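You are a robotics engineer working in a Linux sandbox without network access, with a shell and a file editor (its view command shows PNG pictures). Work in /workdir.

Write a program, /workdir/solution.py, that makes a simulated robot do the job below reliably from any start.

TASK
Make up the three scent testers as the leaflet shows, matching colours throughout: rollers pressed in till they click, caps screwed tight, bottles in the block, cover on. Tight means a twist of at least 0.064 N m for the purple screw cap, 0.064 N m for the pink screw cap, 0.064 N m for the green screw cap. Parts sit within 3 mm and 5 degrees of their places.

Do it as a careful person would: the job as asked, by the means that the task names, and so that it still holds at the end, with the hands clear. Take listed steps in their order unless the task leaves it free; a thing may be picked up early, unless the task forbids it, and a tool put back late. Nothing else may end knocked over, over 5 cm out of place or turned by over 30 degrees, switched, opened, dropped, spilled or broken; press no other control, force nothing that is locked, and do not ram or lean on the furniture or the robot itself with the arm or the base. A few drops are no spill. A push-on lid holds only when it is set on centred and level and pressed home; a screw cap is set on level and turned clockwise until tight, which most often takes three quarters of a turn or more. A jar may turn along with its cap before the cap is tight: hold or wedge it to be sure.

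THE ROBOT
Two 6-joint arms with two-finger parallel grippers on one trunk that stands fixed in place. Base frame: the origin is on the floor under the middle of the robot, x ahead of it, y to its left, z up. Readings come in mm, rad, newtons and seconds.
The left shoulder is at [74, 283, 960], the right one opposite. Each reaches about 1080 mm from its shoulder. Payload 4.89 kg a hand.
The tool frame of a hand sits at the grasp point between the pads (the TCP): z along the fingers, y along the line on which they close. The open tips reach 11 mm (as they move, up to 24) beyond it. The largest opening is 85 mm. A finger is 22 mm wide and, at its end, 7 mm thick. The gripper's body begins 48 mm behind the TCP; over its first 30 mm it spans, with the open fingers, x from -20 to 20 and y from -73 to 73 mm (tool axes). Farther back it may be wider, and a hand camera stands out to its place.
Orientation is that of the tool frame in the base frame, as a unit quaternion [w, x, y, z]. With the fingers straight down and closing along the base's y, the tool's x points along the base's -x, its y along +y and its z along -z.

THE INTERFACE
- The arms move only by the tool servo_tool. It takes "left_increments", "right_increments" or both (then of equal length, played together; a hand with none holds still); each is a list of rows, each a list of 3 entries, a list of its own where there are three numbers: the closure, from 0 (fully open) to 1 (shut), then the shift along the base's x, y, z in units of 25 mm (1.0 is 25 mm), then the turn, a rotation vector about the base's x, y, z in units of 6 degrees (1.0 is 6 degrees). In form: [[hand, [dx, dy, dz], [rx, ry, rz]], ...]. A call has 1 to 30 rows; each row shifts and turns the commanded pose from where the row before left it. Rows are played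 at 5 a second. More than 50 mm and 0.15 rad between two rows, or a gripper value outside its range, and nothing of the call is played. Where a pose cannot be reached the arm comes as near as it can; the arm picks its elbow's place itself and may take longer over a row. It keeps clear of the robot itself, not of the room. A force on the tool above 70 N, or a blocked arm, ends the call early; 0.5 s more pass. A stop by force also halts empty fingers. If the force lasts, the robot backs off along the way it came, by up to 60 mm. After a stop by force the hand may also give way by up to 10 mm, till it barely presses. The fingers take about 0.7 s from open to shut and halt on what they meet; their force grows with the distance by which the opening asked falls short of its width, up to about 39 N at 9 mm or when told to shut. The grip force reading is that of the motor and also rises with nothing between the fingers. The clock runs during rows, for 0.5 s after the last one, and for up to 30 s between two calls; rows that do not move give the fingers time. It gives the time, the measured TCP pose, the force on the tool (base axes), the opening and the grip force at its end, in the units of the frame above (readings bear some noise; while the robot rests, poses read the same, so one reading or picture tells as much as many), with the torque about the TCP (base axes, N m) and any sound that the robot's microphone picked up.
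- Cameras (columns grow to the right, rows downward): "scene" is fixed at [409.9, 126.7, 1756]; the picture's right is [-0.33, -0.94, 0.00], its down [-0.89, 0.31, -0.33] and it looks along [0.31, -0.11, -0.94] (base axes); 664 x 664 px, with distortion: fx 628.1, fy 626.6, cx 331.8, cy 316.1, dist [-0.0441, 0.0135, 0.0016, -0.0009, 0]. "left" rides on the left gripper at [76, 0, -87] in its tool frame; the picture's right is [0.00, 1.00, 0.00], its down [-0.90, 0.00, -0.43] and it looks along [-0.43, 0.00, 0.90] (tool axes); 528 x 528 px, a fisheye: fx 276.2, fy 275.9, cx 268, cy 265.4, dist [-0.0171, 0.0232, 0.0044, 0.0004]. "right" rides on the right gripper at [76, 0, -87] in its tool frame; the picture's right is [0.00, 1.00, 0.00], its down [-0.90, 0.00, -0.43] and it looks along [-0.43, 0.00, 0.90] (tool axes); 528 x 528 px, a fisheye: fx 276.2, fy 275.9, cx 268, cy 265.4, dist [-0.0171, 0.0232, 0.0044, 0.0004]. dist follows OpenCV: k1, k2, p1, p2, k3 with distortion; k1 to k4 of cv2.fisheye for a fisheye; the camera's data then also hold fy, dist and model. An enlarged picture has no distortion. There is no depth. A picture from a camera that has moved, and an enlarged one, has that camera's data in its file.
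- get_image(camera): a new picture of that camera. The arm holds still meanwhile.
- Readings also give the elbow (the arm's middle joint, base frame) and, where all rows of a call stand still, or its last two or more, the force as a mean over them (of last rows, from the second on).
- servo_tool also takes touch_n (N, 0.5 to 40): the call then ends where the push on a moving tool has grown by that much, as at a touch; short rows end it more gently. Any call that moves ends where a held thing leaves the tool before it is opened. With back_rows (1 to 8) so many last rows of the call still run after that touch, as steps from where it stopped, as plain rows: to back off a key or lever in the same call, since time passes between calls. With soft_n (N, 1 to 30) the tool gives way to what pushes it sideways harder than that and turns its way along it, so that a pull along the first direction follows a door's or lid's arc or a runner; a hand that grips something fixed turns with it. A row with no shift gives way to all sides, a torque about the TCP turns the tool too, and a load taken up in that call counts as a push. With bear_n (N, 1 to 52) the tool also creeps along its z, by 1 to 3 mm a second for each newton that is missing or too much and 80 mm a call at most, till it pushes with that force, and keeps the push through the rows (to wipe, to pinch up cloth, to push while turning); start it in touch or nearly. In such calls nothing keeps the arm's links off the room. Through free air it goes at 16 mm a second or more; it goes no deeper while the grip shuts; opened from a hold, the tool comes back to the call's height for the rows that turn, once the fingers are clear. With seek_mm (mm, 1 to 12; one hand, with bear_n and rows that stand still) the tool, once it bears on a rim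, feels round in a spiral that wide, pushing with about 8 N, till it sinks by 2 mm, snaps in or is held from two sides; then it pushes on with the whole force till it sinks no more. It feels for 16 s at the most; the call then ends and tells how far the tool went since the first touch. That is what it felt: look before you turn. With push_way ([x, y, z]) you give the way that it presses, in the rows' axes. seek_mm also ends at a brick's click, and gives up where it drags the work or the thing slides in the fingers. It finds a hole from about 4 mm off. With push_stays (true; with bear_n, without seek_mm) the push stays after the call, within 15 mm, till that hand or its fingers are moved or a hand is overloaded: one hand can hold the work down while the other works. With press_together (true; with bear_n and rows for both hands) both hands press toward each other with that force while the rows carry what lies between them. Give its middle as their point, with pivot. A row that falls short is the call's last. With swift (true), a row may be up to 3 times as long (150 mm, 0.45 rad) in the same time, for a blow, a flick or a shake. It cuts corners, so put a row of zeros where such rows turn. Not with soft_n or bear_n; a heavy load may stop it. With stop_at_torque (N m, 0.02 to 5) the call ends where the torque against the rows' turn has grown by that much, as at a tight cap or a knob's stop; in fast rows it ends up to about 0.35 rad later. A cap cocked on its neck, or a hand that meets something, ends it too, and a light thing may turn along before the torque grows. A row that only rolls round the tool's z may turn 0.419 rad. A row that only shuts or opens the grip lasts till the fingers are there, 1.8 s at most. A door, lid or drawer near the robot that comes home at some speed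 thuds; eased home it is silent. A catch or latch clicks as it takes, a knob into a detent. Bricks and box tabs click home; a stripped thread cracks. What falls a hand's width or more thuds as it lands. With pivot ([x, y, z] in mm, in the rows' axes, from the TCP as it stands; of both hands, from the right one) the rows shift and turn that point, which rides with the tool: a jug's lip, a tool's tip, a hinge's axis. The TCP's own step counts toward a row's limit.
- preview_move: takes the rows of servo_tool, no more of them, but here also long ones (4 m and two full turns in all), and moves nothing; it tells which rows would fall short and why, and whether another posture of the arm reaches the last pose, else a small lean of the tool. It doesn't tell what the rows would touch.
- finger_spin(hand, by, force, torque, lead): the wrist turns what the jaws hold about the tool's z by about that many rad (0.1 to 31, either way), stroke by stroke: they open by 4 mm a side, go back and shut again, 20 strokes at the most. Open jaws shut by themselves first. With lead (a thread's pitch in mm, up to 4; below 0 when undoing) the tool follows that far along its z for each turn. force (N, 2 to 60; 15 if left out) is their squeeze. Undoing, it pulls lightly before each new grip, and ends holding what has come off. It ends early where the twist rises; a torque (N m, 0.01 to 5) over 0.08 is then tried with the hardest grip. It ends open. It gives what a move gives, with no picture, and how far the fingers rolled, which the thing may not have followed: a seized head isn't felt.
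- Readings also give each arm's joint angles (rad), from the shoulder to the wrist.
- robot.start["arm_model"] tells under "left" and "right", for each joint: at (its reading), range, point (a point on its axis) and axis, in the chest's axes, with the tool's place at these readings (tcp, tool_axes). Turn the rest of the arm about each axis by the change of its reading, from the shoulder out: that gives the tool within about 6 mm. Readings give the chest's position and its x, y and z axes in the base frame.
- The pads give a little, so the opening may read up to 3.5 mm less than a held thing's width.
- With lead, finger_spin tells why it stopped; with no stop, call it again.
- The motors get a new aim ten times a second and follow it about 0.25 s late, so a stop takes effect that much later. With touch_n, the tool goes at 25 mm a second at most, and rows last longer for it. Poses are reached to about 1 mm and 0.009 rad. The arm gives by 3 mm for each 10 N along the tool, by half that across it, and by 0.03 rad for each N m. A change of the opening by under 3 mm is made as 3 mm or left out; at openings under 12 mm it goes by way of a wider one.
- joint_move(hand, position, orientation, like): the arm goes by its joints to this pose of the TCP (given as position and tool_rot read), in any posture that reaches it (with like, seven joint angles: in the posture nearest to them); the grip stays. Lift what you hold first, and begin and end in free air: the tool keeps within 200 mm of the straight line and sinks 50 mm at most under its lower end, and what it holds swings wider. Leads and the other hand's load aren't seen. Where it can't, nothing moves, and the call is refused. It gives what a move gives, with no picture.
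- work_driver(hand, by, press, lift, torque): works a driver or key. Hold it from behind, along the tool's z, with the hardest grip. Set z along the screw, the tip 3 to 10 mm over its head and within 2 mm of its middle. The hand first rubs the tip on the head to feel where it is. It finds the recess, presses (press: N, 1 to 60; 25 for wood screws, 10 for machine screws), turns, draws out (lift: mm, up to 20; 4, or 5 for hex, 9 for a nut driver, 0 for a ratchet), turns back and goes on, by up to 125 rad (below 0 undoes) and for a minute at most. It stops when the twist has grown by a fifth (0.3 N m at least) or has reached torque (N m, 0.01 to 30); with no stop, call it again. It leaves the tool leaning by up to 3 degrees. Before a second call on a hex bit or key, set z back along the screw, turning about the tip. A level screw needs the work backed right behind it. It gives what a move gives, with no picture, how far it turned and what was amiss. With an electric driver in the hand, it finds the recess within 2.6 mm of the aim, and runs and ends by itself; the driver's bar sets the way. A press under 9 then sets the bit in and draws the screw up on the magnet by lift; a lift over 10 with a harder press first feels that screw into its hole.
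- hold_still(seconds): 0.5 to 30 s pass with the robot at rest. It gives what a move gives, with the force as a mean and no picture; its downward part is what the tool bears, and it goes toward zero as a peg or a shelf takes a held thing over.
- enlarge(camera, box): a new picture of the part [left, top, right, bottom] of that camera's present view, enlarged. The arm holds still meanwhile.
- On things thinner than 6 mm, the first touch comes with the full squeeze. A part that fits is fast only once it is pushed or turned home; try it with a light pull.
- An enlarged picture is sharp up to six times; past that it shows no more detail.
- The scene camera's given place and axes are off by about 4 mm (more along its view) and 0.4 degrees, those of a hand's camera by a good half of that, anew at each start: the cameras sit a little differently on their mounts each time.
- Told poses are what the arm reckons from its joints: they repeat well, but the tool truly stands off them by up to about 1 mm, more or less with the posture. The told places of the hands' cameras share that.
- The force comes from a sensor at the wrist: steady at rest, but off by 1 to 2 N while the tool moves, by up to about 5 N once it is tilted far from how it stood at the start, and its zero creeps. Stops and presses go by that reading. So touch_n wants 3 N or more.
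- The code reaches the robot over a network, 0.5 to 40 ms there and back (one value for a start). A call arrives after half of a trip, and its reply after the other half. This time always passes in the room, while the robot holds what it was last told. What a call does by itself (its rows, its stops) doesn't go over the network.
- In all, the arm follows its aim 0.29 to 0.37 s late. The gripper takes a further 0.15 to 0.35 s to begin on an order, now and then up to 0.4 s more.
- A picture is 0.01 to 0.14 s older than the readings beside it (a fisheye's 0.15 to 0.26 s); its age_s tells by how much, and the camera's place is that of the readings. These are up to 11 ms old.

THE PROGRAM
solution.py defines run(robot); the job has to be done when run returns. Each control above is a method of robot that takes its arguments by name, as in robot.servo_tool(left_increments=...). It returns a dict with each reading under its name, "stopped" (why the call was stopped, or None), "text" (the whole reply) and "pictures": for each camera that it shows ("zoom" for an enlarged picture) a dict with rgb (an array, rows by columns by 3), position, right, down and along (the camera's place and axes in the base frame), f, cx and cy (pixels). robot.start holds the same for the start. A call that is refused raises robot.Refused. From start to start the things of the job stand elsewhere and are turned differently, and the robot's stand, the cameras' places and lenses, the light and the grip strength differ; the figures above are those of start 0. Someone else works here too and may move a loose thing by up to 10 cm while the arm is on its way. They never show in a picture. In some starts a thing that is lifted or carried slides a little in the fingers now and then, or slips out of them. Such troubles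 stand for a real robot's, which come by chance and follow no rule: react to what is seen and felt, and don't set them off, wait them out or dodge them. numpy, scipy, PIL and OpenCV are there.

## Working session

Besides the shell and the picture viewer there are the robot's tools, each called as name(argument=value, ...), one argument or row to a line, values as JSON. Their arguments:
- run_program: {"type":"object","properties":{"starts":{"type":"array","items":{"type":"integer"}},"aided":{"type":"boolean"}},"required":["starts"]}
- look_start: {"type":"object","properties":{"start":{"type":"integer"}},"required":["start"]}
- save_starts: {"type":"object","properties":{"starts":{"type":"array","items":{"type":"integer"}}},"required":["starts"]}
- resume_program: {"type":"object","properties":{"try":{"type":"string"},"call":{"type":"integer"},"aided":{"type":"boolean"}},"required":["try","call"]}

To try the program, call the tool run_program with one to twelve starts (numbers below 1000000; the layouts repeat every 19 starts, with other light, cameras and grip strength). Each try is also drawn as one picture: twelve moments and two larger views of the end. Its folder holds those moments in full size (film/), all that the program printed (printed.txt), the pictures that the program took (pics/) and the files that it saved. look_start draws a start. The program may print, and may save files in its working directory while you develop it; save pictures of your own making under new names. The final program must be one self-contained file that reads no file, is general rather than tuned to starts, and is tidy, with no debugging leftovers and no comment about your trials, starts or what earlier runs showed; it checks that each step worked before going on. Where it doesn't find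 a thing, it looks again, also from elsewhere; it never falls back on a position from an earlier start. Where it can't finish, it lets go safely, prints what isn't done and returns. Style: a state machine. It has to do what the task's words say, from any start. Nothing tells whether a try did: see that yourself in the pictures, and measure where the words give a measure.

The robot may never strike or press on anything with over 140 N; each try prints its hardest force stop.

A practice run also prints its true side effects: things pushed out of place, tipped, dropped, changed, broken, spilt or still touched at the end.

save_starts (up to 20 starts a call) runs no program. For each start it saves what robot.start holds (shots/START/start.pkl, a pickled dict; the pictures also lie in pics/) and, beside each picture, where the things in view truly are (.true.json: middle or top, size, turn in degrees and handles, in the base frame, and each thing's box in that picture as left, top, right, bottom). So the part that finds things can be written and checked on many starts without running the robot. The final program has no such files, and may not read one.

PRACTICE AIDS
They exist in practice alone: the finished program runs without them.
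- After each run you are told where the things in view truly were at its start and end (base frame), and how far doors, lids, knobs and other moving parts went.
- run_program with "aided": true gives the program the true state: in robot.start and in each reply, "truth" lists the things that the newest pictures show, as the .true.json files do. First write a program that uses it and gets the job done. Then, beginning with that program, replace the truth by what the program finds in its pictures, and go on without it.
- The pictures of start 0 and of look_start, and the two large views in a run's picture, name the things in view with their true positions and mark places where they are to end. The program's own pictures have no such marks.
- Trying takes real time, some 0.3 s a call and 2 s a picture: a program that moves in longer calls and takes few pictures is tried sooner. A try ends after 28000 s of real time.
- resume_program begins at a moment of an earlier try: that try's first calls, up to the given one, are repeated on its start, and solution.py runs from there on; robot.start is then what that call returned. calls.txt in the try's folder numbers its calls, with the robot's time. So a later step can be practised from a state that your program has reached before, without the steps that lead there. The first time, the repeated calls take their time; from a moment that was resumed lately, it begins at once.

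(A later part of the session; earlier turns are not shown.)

```bash
cd /workdir && cat src/f_job.py dev/tail.py
```

```text
# ---------------------------------------------------------------------------------------------- the job

WIDE = (118, 20, 418, 320)                                      # the window of a hand's camera that looks straight down
FINGER_WINDOWS = (110, 280, 230, 400), (310, 280, 430, 400)
SEARCH_ROUNDS = ((215, (130, 390)), (90, (80, 300)), (260, (30, 250, 480)), (30, (190, 450)))   # x past the edge, y
LOOKOUT_HEIGHT, FURTHEST_LOOKOUT = 1020.0, 825.0
THREAD_ANGLE = 620 * DEG    # enough to run a cap down its thread
TIGHT = 0.064               # N m
PROBES = [far * heading(angle * DEG) for far, angles in ((0, [0]), (1.3, [0, 180, 60, 240, 120, 300]), (2.6, range(0, 360, 40)))
          for angle in angles]   # where to try, round the place where a seat is seen
SETBACKS = 20               # how many are put up with


class Job:
    """The state machine. A state does one step, checks it and gives the next state; a failed check raises Trouble."""

    def __init__(self, robot):
        self.world, self.arms = World(), [Arm(robot, name) for name in SIDES]
        self.missing = set(self.world.things)   # to be looked for
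        self.fast = set()                       # rollers clicked in, caps run down, bottles tightened, cover pressed
        self.plan, self.order, self.setbacks = None, [], Counter()

    # ------------------------------------------------------------------ what the states share

    @property
    def holder(self):
        return next((arm for arm in self.arms if arm.load), None)

    def other(self, arm):
        return self.arms[arm is self.arms[0]]

    def travel(self, arm, goal):
        arm.follow(self.world.route(arm, goal, self.other(arm).balls()))

    def park(self, arm):
        if np.linalg.norm(arm.pose.p - arm.home.p) > 30:
            self.travel(arm, arm.home)

    def move(self, arm, goal):
        """Bring an arm to a pose through free air, with the other one out of its way."""
        self.park(self.other(arm))
        self.travel(arm, goal)

    def look(self, arm, place, radius, apart=()):
        """A close view of a place, without the known things that stand before it."""
        view = arm.look(place, radius)
        for thing in set(self.world.things) - {self.world.cover, *self.missing, *apart}:
            if thing.pose and np.linalg.norm(thing.middle - view.camera.p) < np.linalg.norm(place - view.camera.p):
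                view.hide(thing.corners())
        return view

    def sight_block(self, arm, goal):
        """Go near a goal at the block and see exactly where the block stands."""
        block = self.world.block
        self.move(arm, self.world.vantage(arm, goal))
        if not trace_block(self.look(arm, block.middle + 15 * UP, 85, block.group()), block):
            raise Trouble("the block is not where it was")

    def sight_loose(self, arm, thing):
        """See exactly where a thing lies on the bench under the hand."""
        before, view = thing.pose, self.look(arm, thing.middle, 0.6 * max(thing.shape.size) + 15, thing.group())
        if thing.kind == "cover":
            pose, share = trace_cover(view, before, np.array([4, 4, 0, 0, 0, 0.06]))
            found = share > 0.7
            thing.put(pose)
        elif thing.kind == "rack":
            found = self.find_box(view, thing, thing.middle, 100)
        else:
            found = identify(view, [thing], thing.middle, thing.lying == (thing.kind == "bottle"))
        if not found:
            raise Trouble(f"the {thing} is not where it was")
        if thing.kind == "cap":
            if thing.pose.R[:, 2] @ before.R[:, 2] < 0:
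                turn_over(thing)
            orient_cap(view, thing)

    def grasp(self, arm, goal, grip, name):
        """Go round something with the open fingers and shut them on it."""
        if arm.approach(goal) and np.linalg.norm(arm.pose.p - goal.p) > 3:
            raise Trouble(f"the fingers met something on their way to the {name}")
        arm.open_to(0)
        if abs(arm.width - grip.width) > 1.5 + 0.06 * grip.width:
            width = arm.width
            arm.open_to(grip.opening)
            raise Trouble(f"the fingers shut to {width:.0f} mm on the {name}")

    def lower(self, arm, goal, depth):
        """Lower the load till it stands; if it lands on the rim of its seat, lift it and try a little to the side."""
        thing = arm.load
        entered = 8 if not depth else 12 if thing.kind == "cover" else 3
        touched = arm.approach(goal.moved(UP * (depth + 2)))
        for aside in PROBES:
            if touched:
                arm.feel(Pose([*(goal.p + aside)[:2], arm.pose.p[2] + 5], goal.R), 3, 20)
            touched = arm.feel(goal.moved(aside - 5 * UP), 2.6, 6)
            if not touched:
                break
            if arm.pose.p[2] < goal.p[2] + entered:
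                if thing.kind == "cover":
                    arm.feel(goal.moved(aside - 5 * UP), 2.6, 22)
                return
        raise Trouble(f"the {thing} did not come to stand at its place")

    def let_go(self, arm, seat):
        thing = arm.load
        thing.put(seat_pose(seat), seat.base)
        arm.open_to(max(arm.width, thing.grip.width) + 8)
        arm.follow([arm.pose.moved(UP * max(seat.depth + 12, LIFT))])

    # ------------------------------------------------------------------ finding things

    def survey(self):
        """Find the bench's edge and the leaflet from above."""
        views, x = [], FURTHEST_LOOKOUT - 30 * (self.setbacks.total() % 4)
        for arm in self.arms:
            arm.follow([arm.pose.lifted_to(LOOKOUT_HEIGHT)])
        for arm, y in itertools.product(self.arms, (390, 130)):
            self.move(arm, Pose([x, y * arm.side, LOOKOUT_HEIGHT], tool(np.pi)))
            views.append(arm.view(WIDE))
        limits = find_limits(views)
        if not limits:
            raise Trouble("the bench's edge and the leaflet are not seen")
        self.world.set_limits(*limits)
        return self.calibrate

    def calibrate(self):
        """Learn how each camera sits on its hand, from the open fingers seen against the bench."""
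        for arm in reversed(self.arms):
            best = 0.0
            for y in (400, 300, 500, 200):
                self.move(arm, Pose([self.world.edge + 10, y * arm.side, 950], tool(np.pi)))
                mount, share = camera_mount([arm.picture(window) for window in FINGER_WINDOWS])
                if share > max(best, 0.7):
                    arm.mount, best = mount, share
                if best >= 0.9:
                    break
        return self.choose

    def search(self):
        """Look over the bench from one place after another till nothing is missing."""
        world, self.order = self.world, []
        for number, (x, places) in enumerate(SEARCH_ROUNDS):
            x = min(world.edge + x, FURTHEST_LOOKOUT) - 15 * (self.setbacks.total() % 3)
            for arm, y in itertools.product([self.holder] if self.holder else self.arms, places):
                if self.missing:
                    self.move(arm, Pose([x, y * arm.side, LOOKOUT_HEIGHT], tool(np.pi)))
                    self.scan(arm, tumbled=number > 0)
            self.missing.discard(world.rack)
            if not self.missing:
                return self.choose
        raise Trouble("not found: " + ", ".join(sorted(map(str, self.missing))))

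    def find_box(self, view, thing, near, half):
        """Put the cover or the rack in place by its outline; tells whether it was seen."""
        def allowed(points):
            local = abs(self.world.block.pose.local(points))
            fitting = cv2.remap(cv2.blur(view.looks[look], (25, 25)), np.float32(view.project(points)), None, cv2.INTER_LINEAR)
            return self.world.in_bounds(points) & ((local[..., 0] > 85) | (local[..., 1] > 45)) & (fitting > 0)

        look, image = ("bench", view.warmth) if thing.kind == "cover" else ("wood", -view.looks["wood"])
        pose, contrast = find_rectangle(view, image, thing.kind, near, half, allowed)
        if contrast > 0.76:
            thing.put(pose)
        return contrast > 0.76

    def scan(self, arm, tumbled):
        """Look for the missing things in a wide view, and closely at each likely place."""
        world, block, view = self.world, self.world.block, arm.view(WIDE)
        for guess in block_guesses(view):
            if block in self.missing and world.in_bounds(guess.p):
                close = self.look(arm, guess.p + 30 * UP, 100, block.group())
                block.put(guess)
                settle(close, block, 0.12)
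                if trace_block(close, block):
                    self.missing.remove(block)
        if block in self.missing:
            return
        for thing in self.missing & {world.cover, world.rack}:
            if self.find_box(view, thing, view.on_level(view.centre, BENCH), 250):
                self.missing.remove(thing)
        for colour in COLOURS:
            kin = [thing for thing in world.things if thing.colour == colour and thing.base is None]
            for pixel in view.blobs(colour, 8):
                place = view.on_level(pixel, BENCH + 12)
                for thing in set(world.things) - {world.cover, world.rack, *self.missing}:
                    if thing.pose:
                        view.hide(thing.corners())
                if self.missing.intersection(kin) and world.in_bounds(place) and view.shows(place):
                    close = self.look(arm, place, 45)
                    found = identify(close, kin, place, tumbled)
                    self.missing.discard(found)
                    if found and found.kind == "cap":
                        orient_cap(close, found)

    # ------------------------------------------------------------------ deciding

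    def choose(self):
        """Decide what comes next."""
        world = self.world
        if world.leaflet is None:
            return self.survey
        if self.missing:
            return self.search
        if self.holder:
            loose_cap = self.holder.load.grip is GRIPS["tester"] and self.holder.load not in self.fast
            return self.tighten if loose_cap and self.plan.lean == 0 else self.deliver
        for thing in world.things:
            if thing.base and thing not in self.fast:
                if thing.kind != "bottle":
                    return partial(self.screw if thing.kind == "cap" else self.press, thing)
                if thing.grip is GRIPS["tester"]:
                    return self.adopt([plan for plan in world.direct_plans(self.arms, thing)
                                       if world.station(plan.arm, self.other(plan.arm), thing)], thing)
        if world.cover.base:
            return self.finish
        return self.next_part if self.order else self.arrange

    def adopt(self, plans, thing):
        if not plans:
            raise Trouble(f"there is no way to handle the {thing}")
        self.plan = max(plans, key=lambda plan: plan.score)
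        return self.fetch

    def arrange(self):
        """Settle the order of the parts; first shift the block, if the hands would not get at it where it stands."""
        world = self.world
        order, worst = world.rehearse(self.arms)
        plans = worst < 4 and world.shift_plans(self.arms, world.block, lambda: world.rehearse(self.arms, 5)[1] >= 5)
        if plans:
            return self.adopt(plans, world.block)
        self.order = order
        return self.next_part

    def next_part(self):
        """Plan to bring the next part to its seat, by way of another place or after making room if need be."""
        world, loose = self.world, [thing for thing in self.order if thing.base is None]
        for thing in loose:
            plans = thing.kind in ("roller", "cap") and world.boxed_in(self.arms, thing) and world.relay_plans(self.arms, thing)
            if plans:
                return self.adopt(plans, thing)
        for thing in (thing for thing in loose if thing.kind == loose[0].kind):
            for planner in (world.direct_plans, world.relay_plans, world.room_plans):
                plans = planner(self.arms, thing)
                if plans:
                    return self.adopt(plans, thing)
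        return self.adopt([], loose[0])

    # ------------------------------------------------------------------ handling

    def fetch(self):
        """Take up the part of the plan, after a last look at it."""
        _, arm, thing, lean, spin, _ = self.plan
        grip = grip_pose(thing.kind, thing.grip, lean)
        planned = spun(thing.pose, spin) @ grip
        arm.open_to(thing.grip.opening)
        if thing in self.world.block.group():
            self.sight_block(arm, planned)
            self.move(arm, (spun(thing.pose, spin) @ grip).backed(HOVER))
        else:
            self.move(arm, planned.backed(HOVER))
            self.sight_loose(arm, thing)
        goal = spun(thing.pose, spin) @ grip
        if np.linalg.norm(goal.p - planned.p) > 7 or np.linalg.norm(turn_between(planned.R, goal.R)) > 12 * DEG:
            self.setbacks[f"the {thing} lay otherwise than thought"] += 1
            return self.choose
        arm.follow([goal.backed(HOVER - 4)])
        self.grasp(arm, goal, thing.grip, thing)
        rise = self.world.seat(thing).depth + 12 if thing.base else LIFT
        thing.put(Pose(arm.pose.at(arm.pose.local(goal.p) * [1, 0, 1]), arm.pose.R) @ grip.inverse(), arm)
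        arm.follow([arm.pose.moved(rise * UP)])
        return self.choose

    def deliver(self):
        """Put the load on its seat, or on a free place of the bench if the seat cannot be reached."""
        world, (_, arm, thing, lean, _, wanted) = self.world, self.plan
        for seat in itertools.chain([wanted] * bool(wanted), (Seat(None, pose, 0) for pose in world.rests(thing))):
            score, spin = world.best_placing(arm, thing, lean, seat)
            if score > -np.inf:
                break
        else:
            raise Trouble(f"there is no place for the {thing}")
        if seat.base:
            self.sight_block(arm, spun(seat_pose(seat), spin) @ thing.offset.inverse())
        goal = spun(seat_pose(seat), spin) @ thing.offset.inverse()
        self.move(arm, goal.moved(UP * (seat.depth + 14)))
        self.lower(arm, goal, seat.depth)
        self.let_go(arm, seat)
        return self.choose

    def press(self, thing):
        """Press a roller in till it clicks, or the cover home, with the tips of the shut fingers."""
        arm, axes = self.world.pressing(self.arms, thing)
        tips, roller = UP * (thing.shape.size[2] + tip_reach(0)), thing.kind == "roller"
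        arm.open_to(0)
        if roller:
            self.sight_block(arm, Pose(thing.pose.at(tips), axes))
        goal = Pose(thing.pose.at(tips), axes)
        self.move(arm, goal.moved(20 * UP))
        arm.sounds.clear()
        if not arm.approach(goal.moved(-6 * UP)):
            thing.put(None)
            raise Trouble(f"the {thing} is not on its seat")
        for force in (30, 50) if roller else (48,):
            if not arm.sounds:
                arm.bear(force)
        home = arm.sounds if roller else arm.pose.p[2] < goal.p[2] + 1.5
        arm.play(arm.steps([arm.pose.moved(LIFT * UP)], 12))
        arm.follow([goal.moved(LIFT * UP)])
        if not home:
            raise Trouble(f"the {thing} did not go home")
        self.fast.add(thing)
        if roller:
            thing.put(thing.base.pose.moved(ROLLER_SEAT * UP), thing.base)
        return self.choose

    def screw(self, cap):
        """Run a cap down its thread, stroke by stroke, as far as it goes before the bottle turns along."""
        world, bottle, grip = self.world, cap.base, GRIPS["tester"]
        arm = max(self.arms, key=lambda arm: len(world.stroke(arm, bottle, CAP_REST)))
        turned = 0.0
        arm.open_to(grip.opening)
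        while turned < THREAD_ANGLE:
            poses = world.stroke(arm, bottle, cap.offset.p[2])
            if len(poses) < 6:
                raise Trouble(f"there is no room to turn the {cap}")
            if not turned:
                self.sight_block(arm, poses[0])
                poses = world.stroke(arm, bottle, cap.offset.p[2])
            self.move(arm, poses[0].backed(30))
            self.grasp(arm, poses[0], grip, cap)
            height, count = arm.pose.p[2], len(poses) - 1
            stopped = arm.play([(np.zeros(3), -UP * STROKE_STEP * count / (count // 2))] * (count // 2) + [STILL], bear_n=4)
            level = np.clip(cap.offset.p[2] + arm.pose.p[2] - height, CAP_HOME, CAP_REST)
            cap.put(bottle.pose.moved(level * UP), bottle)
            turned += count * STROKE_STEP
            arm.open_to(grip.opening)
            arm.follow([arm.pose.backed(30)])
            if stopped:
                raise Trouble(f"the {cap} could not be turned: {stopped}")
        if cap.offset.p[2] > CAP_REST - 2:
            raise Trouble(f"the {cap} did not take the thread")
        self.fast.add(cap)
        bottle.grip = grip
        return self.choose

    def tighten(self):
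        """Twist the cap of the tester in the hand tight, while the other hand holds its bottle."""
        arm, bottle = self.plan.arm, self.plan.thing
        helper, body = self.other(arm), GRIPS["body"]
        station = self.world.station(arm, helper, bottle)
        if not station:
            raise Trouble(f"there is no room to hold the {bottle}")
        hold, (start, end) = station
        self.move(arm, start)
        helper.open_to(body.opening)
        self.travel(helper, hold.backed(70))
        try:
            self.grasp(helper, hold, body, bottle)
            for _ in range(6):
                if self.twist(arm, end):
                    self.fast.add(bottle)
                    return self.choose
                offset = bottle.offset
                bottle.put(bottle.pose, helper)
                arm.open_to(bottle.grip.opening)
                arm.follow([Pose(arm.pose.p, start.R)])
                arm.open_to(0)
                bottle.put(arm.pose @ offset, arm)
            raise Trouble(f"the cap of the {bottle} does not get tight")
        finally:
            if not helper.load:
                helper.open_to(body.opening)
                helper.follow([hold.backed(70)])

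    def twist(self, arm, end):
        """Turn clockwise toward a pose till the cap resists well beyond what counts as tight; tells whether it did."""
        arm.play([STILL] * 3)
        slack, twists = arm.twist, [0.0]
        while turn_between(arm.pose.R, end.R)[2] < -3 * DEG:
            arm.play([(np.zeros(3), -UP * (2.2 if max(twists) > 0.03 else 6) * DEG), STILL, STILL])
            twists.append(arm.twist - slack)
            if twists[-1] > 3 * TIGHT or sum(twist > 1.5 * TIGHT for twist in twists) > 11:
                return True
        return False

    # ------------------------------------------------------------------ ending

    def recover(self):
        """After trouble: draw the hands clear and doubt the places of things."""
        world = self.world
        for arm in self.arms:
            if not arm.load and arm.width > 3 and arm.closure == 1:
                arm.open_to(min(arm.width + 8, OPEN))
            if arm.pose.p[2] < 900:
                arm.feel(arm.pose.moved(UP * (45 + 40 * (arm.load is world.cover))), 5, 15)
        doubted = [world.block] if self.holder else [thing for thing in world.things if thing.base is None]
        self.missing.update(thing for thing in doubted if thing.base is None)
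        return self.choose

    def finish(self):
        for arm in self.arms:
            self.park(arm)

    def give_up(self):
        """Set down what is held and leave the hands clear."""
        if self.holder:
            self.plan = self.plan._replace(seat=None)
            self.deliver()
        return self.finish

    def undone(self):
        return [str(thing) for thing in self.world.things
                if thing.kind not in ("block", "rack") and not (isinstance(thing.base, Thing) and thing in self.fast)]


def run(robot):
    job = Job(robot)
    state = job.survey
    while state:
        try:
            state = state()
        except (Trouble, robot.Refused) as trouble:
            print("Trouble:", trouble)
            job.setbacks[str(trouble)] += 1
            count = job.setbacks.total()
            state = job.recover if count < SETBACKS else job.give_up if count < SETBACKS + 3 else None
    print("Not done: " + ", ".join(job.undone()) if job.undone() else "The three testers are made up.")


# ================================================================ development aids
import pickle, time, builtins
np.set_printoptions(precision=1, suppress=True, linewidth=220)
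NAMES={'bottle':'%s tester bottle','cap':'%s screw cap','roller':'%s roller','block':'tester block','cover':'clear cover','rack':'roller rack'}
trace_block.share=0,0
class Dev:
    truth={}; fresh=set(); clock=0; calls=0; job=None; shots=[]; tag=''
def tname(t): return NAMES[t.kind]%t.colour if t.colour else NAMES[t.kind]
LOG=[]
def say(*a): LOG.append(' '.join(map(str,('%4.0f #%d'%(Dev.clock,Dev.calls),*a))))
def print(*a): say(*a); builtins.print(*a)
class Spy:
    def __init__(s,r): s.r=r; s.start=r.start; s.Refused=r.Refused; s.note(r.start)
    def note(s,r):
        Dev.clock=r.get('clock',Dev.clock)
        if r.get('pictures') and r.get('truth') is not None:
            Dev.fresh={t['name'] for t in r['truth']}
            for t in r['truth']:
                old=Dev.truth.get(t['name']); Dev.truth[t['name']]=t
                th=Dev.job and next((x for x in Dev.job.world.things if tname(x)==t['name']),None)
                if old and th and th.base is None and np.linalg.norm(np.subtract(old['centre'],t['centre']))>8 and (th.pose is None or np.linalg.norm(th.middle-t['centre'])>8):
                    say('   ** truth moved',t['name'],old['centre'],'->',t['centre'],t['yaw'],t['tilt'])
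        return r
    def servo_tool(s,**k):
        r=s.note(s.r.servo_tool(**k)); Dev.calls+=1
        ex=[l for l in r['text'].split('\n') if l and not l.startswith(('clock','left_','right_','chest','left joints','right joints'))]
        h='left' if 'left_increments' in k else 'right'
        if ex : say('   !!',['touch' if 'as was asked' in e else e[:200] for e in ex],r[h+'_position'],r[h+'_force'])
        return r
    def enlarge(s,**k):
        Dev.calls+=1; return s.note(s.r.enlarge(**k))
def err(t):
    T=Dev.truth.get(tname(t))
    if not T or tname(t) not in Dev.fresh or t.pose is None: return ''
    if t.lying: y=wrap(bearing(t.pose.R[:,2])+np.pi*(t.kind=='cap')-T['yaw']*DEG)/DEG
    elif t.colour: y=0
    else: y=(wrap(bearing(t.pose.R[:,0])-T['yaw']*DEG)/DEG+90)%180-90
    return 'err %s %.0f tilt %s'%(t.middle-T['centre'],y,T['tilt'])
def keep(tag,view,things,arm):
    Dev.shots.append(dict(tag=tag,call=Dev.calls,png=cv2.imencode('.jpg',view.rgb,[1,97])[1],f=view.f,centre=view.centre,camera=(view.camera.p,view.camera.R),clear=np.packbits(view.clear),
        hand=(arm.pose.p,arm.pose.R,arm.width),things=[(t.kind,t.colour,t.pose and (t.pose.p,t.pose.R),isinstance(t.base,Thing) and str(t.base)) for t in things],truth={n:Dev.truth[n] for n in Dev.fresh}))
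_view=Arm.view
def view(arm,w):
    Dev.view=_view(arm,w); Dev.arm=arm; return Dev.view
Arm.view=view
def wrapm(name,after=None,before=None):
    f=getattr(Job,name,None)
    if not f: return
    def g(job,*a,**k):
        if before: before(job,*a)
        r=None
        try:
            r=f(job,*a,**k); return r
        finally:
            if after: after(job,r,*a)
    setattr(Job,name,g)
def a_block(job,r,arm,goal):
    b=job.world.block; keep('block',Dev.view,b.group(),arm)
    say('  block',b.pose.p[:2],'%.1f'%(bearing(b.pose.R[:,0])/DEG),'z %.1f'%(b.pose.p[2]-750),err(b)[:-7],'%.2f %d'%trace_block.share[:2])
def a_loose(job,r,arm,t):
    keep('loose',Dev.view,t.group(),arm); say('  hover',t,err(t),{k[:2]:round(float(v),2) for k,v in Dev.view.agreement([t]).items()},end_contrast(Dev.view,t) if t.kind=='cap' else '')
def a_search(job,r):
    say('searched; missing',[str(t) for t in job.missing])
    for t in job.world.things:
        T=Dev.truth.get(tname(t))
        if T and t.pose and t.base is None:
            Dev.fresh.add(tname(t)); e=err(t)
            if np.linalg.norm((t.middle-T['centre'])[:2])>3 or abs(float(e.split()[-3]))>12: say('      ',t,e)
def a_lower(job,r,arm,goal,depth):
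    say('  lowered',arm.pose.p-goal.p,'F',arm.force)
def b_lower(job,arm,goal,depth):
    held(arm,'held')
def held(arm,tag):
    t=arm.load; v=arm.look(t.middle,50 if t.colour else 110); keep(tag,v,t.group(),arm)
    T=Dev.truth.get(tname(t)); say('  '+tag,err(t),'tool',T and arm.pose.R.T@(T['centre']-t.middle),'w',arm.width)
wrapm('deliver',before=lambda job:held(job.holder,'lifted'))
wrapm('sight_block',a_block); wrapm('sight_loose',a_loose); wrapm('search',a_search); wrapm('lower',a_lower,b_lower)
wrapm('scan',lambda job,r,arm:None)
wrapm('survey',lambda job,r:say('survey',job.world.edge,job.world.leaflet and job.world.leaflet.p))
wrapm('calibrate',lambda job,r:say('calibrated',[(a.mount.p-CAMERA.p,turn_between(CAMERA.R,a.mount.R)/DEG) for a in job.arms]))
wrapm('fetch',before=lambda job:say('FETCH',job.plan.thing,job.plan.arm.name,job.plan.lean,'%.0f'%job.plan.score,'' if job.plan.seat.base else 'to rest %s'%job.plan.seat.offset.p))
wrapm('grasp',lambda job,r,arm,goal,*a:say('  grasp',arm.width,arm.pose.p-goal.p))
wrapm('press',lambda job,r,t:say('PRESSED',t))
wrapm('screw',lambda job,r,t:say('SCREWED',t,t.offset.p))
wrapm('tighten',lambda job,r:say('TIGHTENED'))
_play=Arm.play
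def play(arm,steps,**k):
    r=_play(arm,steps,**k)
    if 'bear_n' in k: say('   bore',k['bear_n'],'z %.1f'%arm.pose.p[2],arm.force,arm.twist)
    Dev.tw.append(arm.twist); return r
Dev.tw=[]; Arm.play=play
wrapm('twist',lambda job,r,*a:say('  twist',r,Dev.tw),lambda job,*a:Dev.tw.clear())
_init=Job.__init__
def init(job,robot): _init(job,robot); Dev.job=job
Job.__init__=init
_run=run; SETBACKS=7
def run(robot):
    t0=time.process_time()
    try: _run(Spy(robot))
    finally:
        say('cpu %.0f'%(time.process_time()-t0),dict(Dev.job.setbacks)); pickle.dump(Dev.shots,open('shots.pkl','wb')); open('log.txt','w').write('\n'.join(LOG)+'\n')
```

```bash
cd /workdir && ls runs | tail -30; cat dev/sh.py; cat dev/ed.py; cat dev/p1.py; ls runs/019_start1 runs/019_start1/film; ls runs/019_start1/pics | wc -l
```

```text
014_start0
014_start1
014_start2
014_start3
014_start4
014_start5
014_start6
014_start7
014_start8
014_start9
015_start10
015_start11
015_start12
015_start13
015_start14
015_start15
015_start16
015_start17
015_start18
016_start0
017_start0
017_start1
017_start11
018_start0
019_start1
019_start2
019_start3
019_start4
019_start5
019_start6
import sys,pickle,glob; sys.path.insert(0,'/workdir/dev')
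from ds import save,grid
exec(''.join(open('/workdir/src/'+f).read() for f in('a_geometry.py','b_hand.py','c_vision.py','d_arm.py','e_planning.py')))
np.set_printoptions(precision=1,suppress=True,linewidth=200)
NAMES={'bottle':'%s tester bottle','cap':'%s screw cap','roller':'%s roller','block':'tester block','cover':'clear cover','rack':'roller rack'}
def tname(t): return NAMES[t.kind]%t.colour if t.colour else NAMES[t.kind]
def shots(run):
    out=[]
    for d in pickle.load(open(glob.glob('/workdir/runs/%s*/shots.pkl'%run)[0],'rb')):
        v=View(dict(rgb=cv2.imdecode(d['png'],1),f=d['f'],cx=d['centre'][0],cy=d['centre'][1]),Pose(*d['camera']))
        v.clear=np.unpackbits(d['clear'])[:v.clear.size].reshape(v.clear.shape); T={}
        for k,c,p,b in d['things']:
            t=Thing(k,c); T[str(t)]=t; t.put(p and Pose(*p),T.get(b))
        v.things=list(T.values()); v.tag=d['tag']; v.call=d['call']; v.truth=d['truth']; v.hand=Pose(*d['hand'][:2]); v.width=d['hand'][2]; v.run=run; out.append(v)
    return out
def draw(im,v,pieces,col=(0,255,255)):
    for look,P in pieces: cv2.polylines(im,[cv2.convexHull(np.int32(v.project(P)*16))],True,col,1,cv2.LINE_AA,4)
def show(v,overlay=True):
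    im=v.rgb.copy()
    if overlay:
        im[v.clear==0]=im[v.clear==0]*.8+[0,0,40]
        for t in v.things:
            if t.pose: draw(im,v,t.pieces() or [(0,t.corners()[1::2])])
    cv2.putText(im,'%s %s %d'%(v.run,v.tag,v.call),(4,18),0,.6,(255,255,255),2); return im
if __name__=='__main__':
    S=[v for v in shots(sys.argv[1]) if v.call in eval(sys.argv[2])]
    save('/tmp/a.png',grid([show(v,len(sys.argv)<6) for v in S],int(sys.argv[3]),int(sys.argv[4])))
A,B,C,D,E,F=['/workdir/src/'+f for f in('a_geometry.py','b_hand.py','c_vision.py','d_arm.py','e_planning.py','f_job.py')]; T='/workdir/dev/tail.py'
def sub(f,a,b):
    s=open(f).read(); assert s.count(a)==1,(f,a,s.count(a)); open(f,'w').write(s.replace(a,b))
def between(f,a,b,new):
    s=open(f).read(); assert s.count(a)==1,(f,a,s.count(a)); i=s.index(a); j=s.index(b,i+1); open(f,'w').write(s[:i]+new+s[j:])
import sys,time,pickle; sys.path.insert(0,'/workdir/dev')
exec(''.join(open('/workdir/src/'+f).read() for f in('a_geometry.py','b_hand.py','c_vision.py','d_arm.py','e_planning.py')))
np.set_printoptions(precision=1,suppress=True,linewidth=200)
NAMES={'bottle':'%s tester bottle','cap':'%s screw cap','roller':'%s roller','block':'tester block','cover':'clear cover','rack':'roller rack'}
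import os
if not os.path.exists('/workdir/dev/truth.pkl'):
    from ds import load
    pickle.dump([load(s)['truth'] for s in range(19)],open('/workdir/dev/truth.pkl','wb'))
TRUTH=pickle.load(open('/workdir/dev/truth.pkl','rb'))
def true_pose(th,t):
    if th.kind in('roller','cap'): return lying_pose(th.kind,t['centre'],t['yaw']*DEG+np.pi*(th.kind=='cap'))
    return upright(t['centre'],t['yaw']*DEG)
def make(s):
    T=TRUTH[s]; w=World()
    for th in w.things: th.put(true_pose(th,T[NAMES[th.kind]%th.colour if th.colour else NAMES[th.kind]]))
    L=upright(T['leaflet']['centre'],(T['leaflet']['yaw']+90)*DEG); w.set_limits(T['roller rack']['centre'][0]-(230 if s<2 else 207),L.moved(-89*L.R[:,0]))
    class R: start={h+k:v for h,sg in SIDES.items() for k,v in(('_position',[480,450*sg,1050]),('_tool_rot',[0,0,1,0]),('_grip_width',85),('_force',[0,0,0]),('_ft_torque',[0,0,0]))}
    return w,[Arm(R,h) for h in SIDES]
def run(s):
    w,arms=make(s%19)
    if s>=19:
        rng=np.random.default_rng(s)
        for th in [w.block]*(s%2)+list(rng.choice(w.things[3:]+[w.cover],3)):
            for k in range(50):
                P=Pose(th.pose.p+rng.uniform(40,100)*heading(rng.uniform(0,7)),turn(UP*rng.uniform(-1,1)*(1 if th is w.block else 3))@th.pose.R)
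                if w.is_free(th,P,12) and min(np.hypot(P.p[0]-60,abs(P.p[1])-420),999)<950: th.put(P); break
    pass; log=[]; t0=time.time()
    def do(p):
        a=p.arm; a.width=p.thing.grip.opening; th=p.thing; g=grip_pose(th.kind,th.grip,p.lean)
        try:
            th.put(spun(th.pose,p.spin)); pick=th.pose@g; n=len(w.route(a,pick.backed(HOVER))); a.pose=pick; th.put(th.pose,a); a.width=th.grip.width; a.pose=pick.moved(UP*25)
            sc,spin=w.best_placing(a,th,p.lean,p.seat); goal=spun(seat_pose(p.seat),spin)@g
            m=len(w.route(a,goal.moved(UP*(p.seat.depth+12)))); a.pose=goal; th.put(seat_pose(p.seat),p.seat.base); a.width+=8; a.pose=goal.moved(UP*max(p.seat.depth+12,32))
            k=len(w.route(a,a.home))
        except Trouble as e: print('   ',s,th,e,'held' if a.load else ''); th.put(seat_pose(p.seat),p.seat.base); n=m=0; sc=0
        a.pose=a.home
        log.append('%s%s%s:%s%d(%.0f,%.0f;%d,%d)'%('' if p.seat.base else 'RELAY-',(th.colour or '')[:2],th.kind[0].upper() if th.colour else th.kind,a.name[0],p.lean,p.score,sc,n,m))
    order,worst=w.rehearse(arms); log.append('worst %.0f'%worst)
    if worst<4:
        P=w.shift_plans(arms,w.block,lambda:w.rehearse(arms,5)[1]>=5); b=w.block.pose
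        if P: do(max(P,key=lambda p:p.score)); log.append('%.0f'%(wrap(bearing(w.block.pose.R[:,0])-bearing(b.R[:,0]))/DEG)+str(w.block.pose.p-b.p)); order,worst=w.rehearse(arms); log.append('worst %.0f'%worst)
        else: log.append('NOSHIFT')
    for th in order:
        if th.kind in('roller','cap') and w.boxed_in(arms,th):
            P=w.relay_plans(arms,th); log.append('BOXED '+str(th))
            if P: do(max(P,key=lambda p:p.score))
    for th in order:
        if th is w.cover:
            for b in w.bottles.values():
                a=max(arms,key=lambda a:len(w.stroke(a,b,CAP_REST))); st=w.station(a,arms[1-arms.index(a)],b)
                log.append('%s%d'%(a.name[0],len(w.stroke(a,b,CAP_REST)))+(str((st[1][0].p-b.pose.p*[1,1,0]).astype(int))+'%d'%(bearing(st[0].R[:,2])/DEG) if st else 'NOSTATION'))
        for _ in range(4):
            if th.base: break
            P=w.direct_plans(arms,th) or w.relay_plans(arms,th) or w.room_plans(arms,th)
            if not P:
                log.append('STUCK '+str(th)); th.put(seat_pose(w.seat(th)),w.seat(th).base); continue
            do(max(P,key=lambda p:p.score))
    print(s,'%.0fs'%(time.time()-t0),' '.join(log),flush=True)
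if __name__=='__main__':
    for s in eval(sys.argv[1]): run(s)
runs/019_start1:
calls.txt
film
film.png
log.txt
pics
printed.txt
shots.pkl
solution.py

runs/019_start1/film:
00_0s.png
01_19s.png
02_38s.png
03_60s.png
04_77s.png
05_97s.png
06_118s.png
07_139s.png
08_170s.png
09_200s.png
10_241s.png
11_275s.png
242
```

```bash
cd /workdir && cut -c1-200 runs/018_start0/log.txt | head -150
```

```text
cut: runs/018_start0/log.txt: No such file or directory
```

View /workdir/start0/pics/000_scene.png

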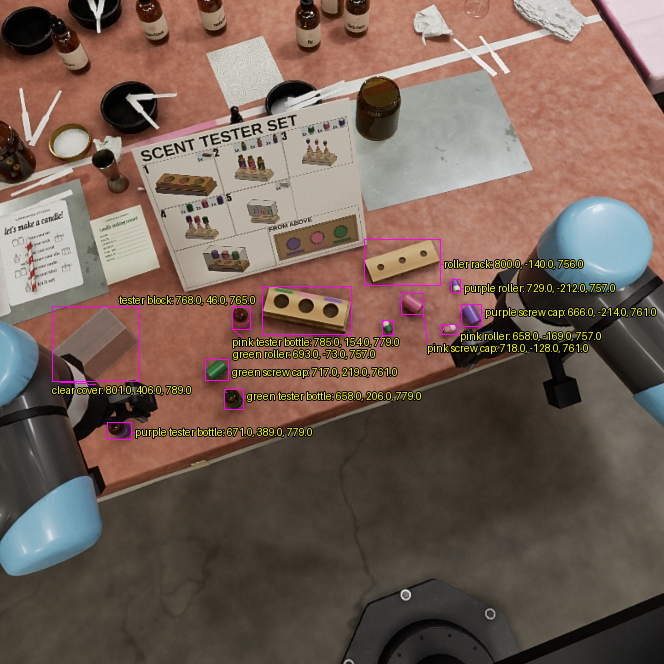

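```bash
cd /workdir && cut -c1-170 runs/019_start5/log.txt | head -190
```

```text
  21 #12 survey 592.0 [854.  -28.3 750. ]
  30 #19 calibrated [(array([ 1.1, -0.1, -2.4]), array([0.1, 0.3, 0.1])), (array([-2. ,  0.5,  2.1]), array([0.1, 0. , 0.1]))]
  48 #38 searched; missing []
  48 #38        purple cap err [-1.7 -0.7  0.5] 180 tilt 90
  48 #38        pink cap err [0.6 0.  0.5] 177 tilt 90
  48 #38 FETCH pink bottle left 0 26 
  60 #42   hover pink bottle err [ 1.4 -0.1  0. ] 0 tilt 0 {'gl': 0.3, 'pi': 0.75} 
  66 #47   grasp 16.1 [ 0.8 -0.7 -0.1]
  67 #49   lifted err [0.4 0.1 0.4] 0 tilt 0 tool [ 0.4 -0.2  0.4] w 16.1
  70 #51   block [688.  -31.7] -123.2 z -0.5 err [ 0.   0.3 -0.5] -0 1.00 289
  73 #53   held err [ 1.2 -0.3 -0.2] 0 tilt 0 tool [ 1.2 -0.2 -0.2] w 16.1
  78 #56    !! ['touch'] [688.9, -32.0, 828.1] [-0.7, -0.2, 0.4]
  78 #56   lowered [ 0.1 -0.   0.4] F [-0.7 -0.2  0.4]
  81 #58 FETCH green bottle right 0 26 
  91 #62   hover green bottle err [0.7 0.9 0. ] 0 tilt 0 {'gl': 0.29, 'gr': 0.62} 
  98 #67   grasp 16.4 [ 0.  -0.4 -0.3]
  99 #69   lifted err [0.6 1.  0.2] 0 tilt 0 tool [ 0.8 -0.8  0.2] w 16.4
 101 #71   block [686.8 -30.4] -123.1 z -1.5 err [-1.2  0.6 -1.5] -0 1.00 282
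 104 #73   held err [-0.1  1.   0.7] 0 tilt 0 tool [ 0.2 -1.   0.7] w 16.4
 109 #76    !! ['touch'] [663.8, -66.4, 828.3] [-0.1, 0.1, 0.7]
 109 #76   lowered [-0.1 -0.7  1.8] F [-0.1  0.1  0.7]
 111 #78 FETCH purple bottle left 0 26 
 120 #82   hover purple bottle err [1.6 0.  0. ] 0 tilt 0 {'gl': 0.24, 'pu': 0.39} 
 127 #87   grasp 16.1 [-0.   0.9 -0.3]
 128 #89   lifted err [ 1.5 -0.1  0.1] 0 tilt 1 tool [1.5 0.  0.1] w 16.1
 130 #91   block [687.2 -31.6] -123.5 z -0.6 err [ 0.2  0.4 -0.6] 1 1.00 225
 133 #93   held err [1.3 0.9 0.5] 0 tilt 1 tool [ 1.4 -0.7  0.5] w 16.1
 138 #96    !! ['touch'] [710.7, 2.8, 828.1] [-0.4, -0.6, 0.1]
 138 #96   lowered [ 0.4 -0.6  0.7] F [-0.4 -0.6  0.1]
 140 #98 FETCH purple roller right 78 25 
 150 #102    ** truth moved purple roller [673.0, -297.0, 757.0] -> [617.0, -347.0, 757.0] 137.0 94
 150 #102   hover purple roller err [55.5 51.5  0.2] -61 tilt 94 {'pu': -1.0, 'pa': -1.0} 
 150 #102 Trouble: the purple roller is not where it was
 175 #120 searched; missing []
 175 #120        purple roller err [0.1 0.8 0.2] -79 tilt 94
 175 #120        purple cap err [-1.4 -0.6  0.5] -179 tilt 90
 175 #120        pink cap err [0.7 0.2 0.5] -179 tilt 90
 175 #120 FETCH purple roller right 78 25 
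 182 #123   hover purple roller err [-0.1  1.1  0.2] -82 tilt 94 {'pu': 0.84, 'pa': 0.59} 
 189 #128   grasp 14.3 [ 0.1 -0.3 -0.6]
 190 #130   lifted err [-0.3  0.9 -0.4] -82 tilt 95 tool [-0.7  0.8 -0.3] w 14.3
 195 #132   block [686.2 -31.7] -123.4 z -0.5 err [ 0.2  1.3 -0.5] -0 0.98 98
 198 #134   held err [-1.   0.4 -0.5] 0 tilt 1 tool [ 0.3  0.7 -0.8] w 14.3
 202 #137    !! ['touch'] [718.7, -15.1, 831.5] [-1.1, 0.0, 3.3]
 202 #137   lowered [ 0.3 -0.4 -0.2] F [-1.1  0.   3.3]
 216 #143   block [686.6 -32.8] -123.5 z -1.0 err [ 0.6  0.2 -1. ] -0 1.00 184
 220 #146    !! ['touch'] [709.5, 1.9, 856.6] [-0.8, -0.3, 0.7]
 222 #147    !! ['heard: snap'] [711.0, 0.9, 854.4] [-3.2, 1.8, 30.0]
 222 #147    bore 30 z 854.4 [-3.2  1.8 30. ] -0.02
 224 #149 PRESSED purple roller
 224 #149 FETCH pink roller right 78 26 
 233 #153   hover pink roller err [-0.8  0.9  0.2] -0 tilt 94 {'pi': 0.92, 'pa': 0.73} 
 239 #158   grasp 13.9 [0.5 0.2 0.5]
 240 #160   lifted err [-0.2  0.8 -0.5] -17 tilt 94 tool [ 0.2 -0.8 -0.6] w 13.9
 247 #162   block [686.4 -31.4] -123.4 z -0.4 err [ 0.4  1.6 -0.4] 1 0.96 112
 249 #164   held err [-0.1  0.3 -0.6] 0 tilt 1 tool [ 0.5 -0.  -0.4] w 13.9
 253 #167    !! ['touch'] [698.2, -49.1, 831.4] [-1.6, -0.4, 3.1]
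 253 #167   lowered [-0.3 -0.2  0.1] F [-1.6 -0.4  3.1]
 264 #172   block [685.6 -31.8] -123.4 z -1.6 err [-1.4  1.2 -1.6] 1 1.00 213
 268 #175    !! ['touch'] [686.1, -31.0, 855.7] [-0.8, -0.4, 0.5]
 270 #176    !! ['heard: snap'] [687.4, -30.4, 853.7] [-1.7, -0.2, 29.1]
 270 #176    bore 30 z 853.7 [-1.7 -0.2 29.1] 0.0
 272 #178 PRESSED pink roller
 272 #178 FETCH green roller right 78 24 
 278 #181   hover green roller err [0.9 0.  0.2] 2 tilt 94 {'gr': 0.85, 'pa': 0.74} 
 285 #186   grasp 13.6 [ 0.6 -0.4 -0.1]
 286 #188   lifted err [ 0.2  0.1 -0.1] -8 tilt 94 tool [-0.1  0.2 -0.1] w 13.6
 296 #191   block [686.2 -32.6] -123.4 z 0.3 err [-0.7  0.4  0.3] 1 0.97 108
 298 #193   held err [ 0.4  0.7 -0. ] 0 tilt 1 tool [-0.  -0.8 -0.2] w 13.6
 303 #196    !! ['touch'] [677.8, -82.7, 833.3] [-0.8, -0.8, 2.6]
 303 #196   lowered [0.7 0.2 0. ] F [-0.8 -0.8  2.6]
 311 #201   block [685.6 -31.5] -123.4 z -1.8 err [-1.4  1.5 -1.8] 1 1.00 219
 316 #204    !! ['touch'] [662.9, -66.9, 855.5] [-0.4, -0.4, 0.8]
 318 #205    !! ['heard: snap'] [664.2, -65.7, 853.6] [-2.0, -0.9, 30.5]
 318 #205    bore 30 z 853.6 [-2.  -0.9 30.5] 0.0
 320 #207 PRESSED green roller
 320 #207 FETCH pink cap left 72 25 
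 330 #211   hover pink cap err [-0.2 -0.4  0.5] -1 tilt 90 {'pi': 0.9} (0, np.float32(1.2161479))
 330 #211 FETCH pink cap left 72 22 
 338 #214   hover pink cap err [0.7 0.3 0.5] 0 tilt 90 {'pi': 0.97} (1, np.float32(-0.10472393))
 344 #219   grasp 22.9 [-0.2  0.1 -0.7]
 345 #221   lifted err [0.8 0.  0. ] -138 tilt 90 tool [-0.7 -0.4  0.3] w 22.9
 356 #224   block [692.7 -23.8] -123.5 z -0.4 err [ 5.7  9.2 -0.4] 0 0.92 115
 359 #226   held err [-0.5 -0.3  0. ] 0 tilt 0 tool [-0.2 -0.2 -0.5] w 22.9
 363 #229    !! ['touch'] [702.0, -11.8, 854.6] [0.6, 0.5, 2.8]
 365 #231    !! ['touch'] [702.0, -12.1, 854.4] [0.5, 0.9, 2.8]
 368 #233    !! ['touch'] [699.4, -10.9, 854.4] [0.5, 0.2, 2.0]
 370 #235    !! ['touch'] [701.4, -10.1, 854.2] [0.7, 0.0, 2.0]
 373 #237    !! ['touch'] [700.8, -12.9, 854.5] [0.4, 0.9, 2.3]
 375 #239    !! ['touch'] [700.2, -9.8, 854.5] [0.4, 0.3, 2.9]
 378 #241    !! ['touch'] [701.5, -12.9, 854.3] [0.7, 0.5, 3.1]
 380 #243    !! ['touch'] [703.7, -11.7, 854.3] [0.9, 0.7, 3.1]
 383 #245    !! ['touch'] [702.3, -10.0, 854.2] [0.3, 0.9, 2.2]
 385 #247    !! ['touch'] [701.2, -8.5, 854.1] [0.8, 0.8, 2.4]
 388 #249    !! ['touch'] [700.4, -9.2, 854.4] [0.5, 0.8, 2.7]
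 390 #251    !! ['touch'] [697.8, -10.8, 854.6] [0.5, 0.3, 3.1]
 392 #253    !! ['touch'] [698.3, -12.1, 854.3] [0.6, 0.5, 2.2]
 395 #255    !! ['touch'] [700.3, -13.8, 854.0] [0.4, 0.8, 2.1]
 397 #257    !! ['touch'] [701.4, -13.4, 854.6] [0.1, 0.6, 2.5]
 400 #259    !! ['touch'] [702.7, -13.9, 854.3] [0.4, 0.4, 2.6]
 400 #259   lowered [ 1.8 -2.5 22.9] F [0.4 0.4 2.6]
 400 #259 Trouble: the pink cap did not come to stand at its place
 407 #263 searched; missing []
 407 #263        purple cap err [-1.4 -0.6  0.5] -179 tilt 90
 407 #264   lifted err [-0.3  0.1 -0.2] -1 tilt 73 tool [-0.3 -0.1 -0.2] w 22.9
 412 #266   block [692.9 -23. ] -123.5 z -0.2 err [ 5.9 10.  -0.2] 0 0.96 114
 415 #268   held err [-0.   0.  -0.1] 0 tilt 0 tool [ 0.1 -0.  -0. ] w 22.9
 419 #271    !! ['touch'] [701.4, -10.7, 854.4] [0.7, 0.9, 2.9]
 421 #273    !! ['touch'] [702.4, -10.2, 854.3] [0.2, 0.6, 2.3]
 424 #275    !! ['touch'] [699.8, -10.7, 854.5] [0.5, 0.6, 3.4]
 426 #277    !! ['touch'] [701.7, -9.6, 854.6] [0.2, 0.8, 3.2]
 429 #279    !! ['touch'] [700.6, -11.8, 854.6] [0.6, 0.8, 2.8]
 431 #281    !! ['touch'] [700.3, -9.5, 854.0] [0.6, 0.6, 2.4]
 434 #283    !! ['touch'] [701.8, -12.2, 854.4] [0.4, 0.6, 2.1]
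 436 #285    !! ['touch'] [703.4, -10.2, 854.1] [0.2, 0.5, 2.3]
 439 #287    !! ['touch'] [703.0, -9.5, 854.0] [0.7, 0.8, 2.7]
 441 #289    !! ['touch'] [702.1, -7.7, 853.0] [0.6, 1.0, 2.4]
 444 #291    !! ['touch'] [699.1, -8.5, 854.1] [0.7, 0.7, 3.0]
 446 #293    !! ['touch'] [698.9, -9.6, 854.5] [0.3, 0.5, 3.1]
 448 #295    !! ['touch'] [698.9, -11.1, 854.4] [0.5, 0.7, 2.6]
 451 #297    !! ['touch'] [699.9, -13.5, 854.3] [0.6, 0.5, 2.2]
 454 #299    !! ['touch'] [701.1, -12.8, 854.5] [0.2, 0.9, 3.0]
 456 #301    !! ['touch'] [703.5, -12.9, 854.5] [0.3, 0.6, 2.8]
 456 #301   lowered [ 2.4 -2.3 22.9] F [0.3 0.6 2.8]
 456 #301 Trouble: the pink cap did not come to stand at its place
 463 #305 searched; missing []
 463 #305        purple cap err [-1.4 -0.6  0.5] -179 tilt 90
 463 #306   lifted err [-0.5  0.5 -0.3] 0 tilt 72 tool [-0.5 -0.5 -0.3] w 22.9
 469 #308   block [689.2 -29.2] -123.5 z -0.3 err [ 2.2  3.8 -0.3] 0 0.92 115
 472 #310   held err [0.1 0.5 0.3] 0 tilt 0 tool [-0.1 -0.2  0.6] w 22.9
 475 #313    !! ['touch'] [696.9, -16.7, 850.2] [0.7, 0.0, 2.7]
 478 #315    !! ['touch'] [699.0, -17.0, 850.4] [0.3, 0.6, 2.6]
 480 #317    !! ['touch'] [696.0, -16.8, 850.2] [0.4, 0.7, 2.0]
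 483 #319    !! ['touch'] [698.3, -16.0, 850.5] [0.9, 0.5, 2.2]
 486 #321    !! ['touch'] [696.4, -18.5, 837.8] [0.7, 0.4, 0.9]
 489 #323    !! ['touch'] [696.9, -15.4, 832.3] [0.3, 0.3, 2.4]
 489 #323   lowered [-0.5  1.5  0.8] F [0.3 0.3 2.4]
 499 #328   block [688.7 -28.1] -123.5 z -0.2 err [ 0.7 -0.1 -0.2] 0 1.00 181
 506 #333   grasp 22.9 [-0.6  0.2  0.2]
 511 #334    bore 4 z 849.4 [-1.   0.3  4. ] -0.01
 529 #342   grasp 22.9 [ 0.1  0.1 -0.2]
 534 #343    bore 4 z 847.2 [-0.5  0.4  2.8] -0.02
 537 #345 SCREWED pink cap [-0.  -0.  46.5]
 537 #345 FETCH pink bottle right 0 26 
 549 #349   block [687.6 -27.6] -123.4 z -1.6 err [-0.4  0.4 -1.6] 1 1.00 201
 557 #355   grasp 22.3 [-0.1  0.   0.9]
 578 #363   grasp 24.8 [-0.6 -0.6 -0.2]
 591 #373   twist True [0.01, 0.07, 0.09, 0.1, 0.09, 0.1, 0.09, 0.11, 0.1, 0.34]
 593 #375 TIGHTENED
 593 #376   lifted err [-0.8 -1.1 -2.2] 0 tilt 1 tool [-0.7 -1.2 -2.2] w 22.3
 603 #379   block [687.7 -27.2] -123.1 z -1.3 err [-1.3  0.8 -1.3] 1 0.83 211
 605 #381   held err [-1.6  0.1 -2.6] 0 tilt 0 tool [-1.4 -0.7 -2.6] w 22.3
 609 #384    !! ['touch'] [688.1, -27.2, 867.3] [0.0, -0.9, -1.6]
 613 #386    !! ['touch'] [688.7, -26.7, 846.2] [-0.4, 0.2, 0.7]
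 613 #386   lowered [ 1.   0.6 -1. ] F [-0.4  0.2  0.7]
 615 #388 FETCH green cap right 72 25 
 620 #391   hover green cap err [-0.2  1.   0.5] 0 tilt 90 {'gr': 0.65} (1, np.float32(-0.20588923))
 627 #396   grasp 22.9 [ 0.4 -0.  -0.5]
 628 #398   lifted err [-0.7  0.8  0.4] -100 tilt 90 tool [ 0.2 -1.1  0.3] w 22.9
 636 #401   block [688.5 -27.5] -123.4 z 0.3 err [-0.5  0.5  0.3] 1 1.00 113
 639 #403   held err [-0.5  0.6 -0.2] 0 tilt 0 tool [-0.   0.4 -0.7] w 22.9
 644 #406    !! ['touch'] [668.3, -77.3, 831.6] [-0.1, -0.5, 2.3]
 644 #406   lowered [ 0.2 -0.  -0.4] F [-0.1 -0.5  2.3]
 659 #412   block [694.2 -30.5] -123.5 z -1.0 err [ 5.2 -2.5 -1. ] 1 0.94 170
 666 #417   grasp 23.6 [ 0.6 -0.2  0.3]
 671 #418    bore 4 z 847.8 [ 0.9 -1.8  3.1] 0.02
 689 #426   grasp 23.2 [-0.  -0.4 -0.6]
 694 #427    bore 4 z 844.6 [-0.4  0.   4.3] 0.01
 697 #429 SCREWED green cap [ 0.   0.  46.5]
 697 #429 FETCH green bottle right 0 26 
 704 #432    ** truth moved tester block [689.0, -28.0, 765.0] -> [702.0, -38.0, 765.0] -135.0 0
 704 #432   block [694.2 -30.5] -123.5 z -1.0 err [-7.8  7.5 -1. ] 12 0.40 213
 704 #432 Trouble: the block is not where it was
 723 #442 searched; missing []
 723 #442        rack err [-2.5  1.9  0.5] 0 tilt 0
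 723 #442        purple cap err [-1.6 -0.6  0.5] -179 tilt 90
 723 #442 FETCH green bottle right 0 26 
 727 #445   block [700.8 -37.1] -134.8 z -1.2 err [-1.2  0.9 -1.2] 0 1.00 185
 735 #451   grasp 22.9 [ 0.1 -0.3 -0.3]
 755 #459   grasp 24.8 [ 0.   0.  -0.4]
 765 #467   twist True [0.02, 0.13, 0.12, 0.11, 0.16, 0.08, 0.15, 0.23]
 768 #469 TIGHTENED
 768 #470   lifted err [-1.1  0.1 -1.9] 0 tilt 1 tool [ 0.6 -1.  -1.9] w 22.3
 779 #473   block [701.  -36.6] -134.8 z -1.6 err [-1.   1.4 -1.6] 0 1.00 207
 782 #475   held err [-0.9  0.7 -2. ] 0 tilt 1 tool [-0.6 -0.9 -2. ] w 22.3
 785 #478    !! ['touch'] [671.9, -66.6, 866.5] [-0.2, -0.2, 0.5]
 788 #480    !! ['touch'] [672.7, -65.9, 867.8] [-0.7, 0.1, 0.9]
 790 #482    !! ['touch'] [669.8, -66.5, 867.6] [0.0, -0.2, 0.5]
 794 #484    !! ['touch'] [671.2, -64.9, 845.9] [0.0, 0.2, 0.5]
 794 #484   lowered [-0.1  1.5  0.2] F [0.  0.2 0.5]
```

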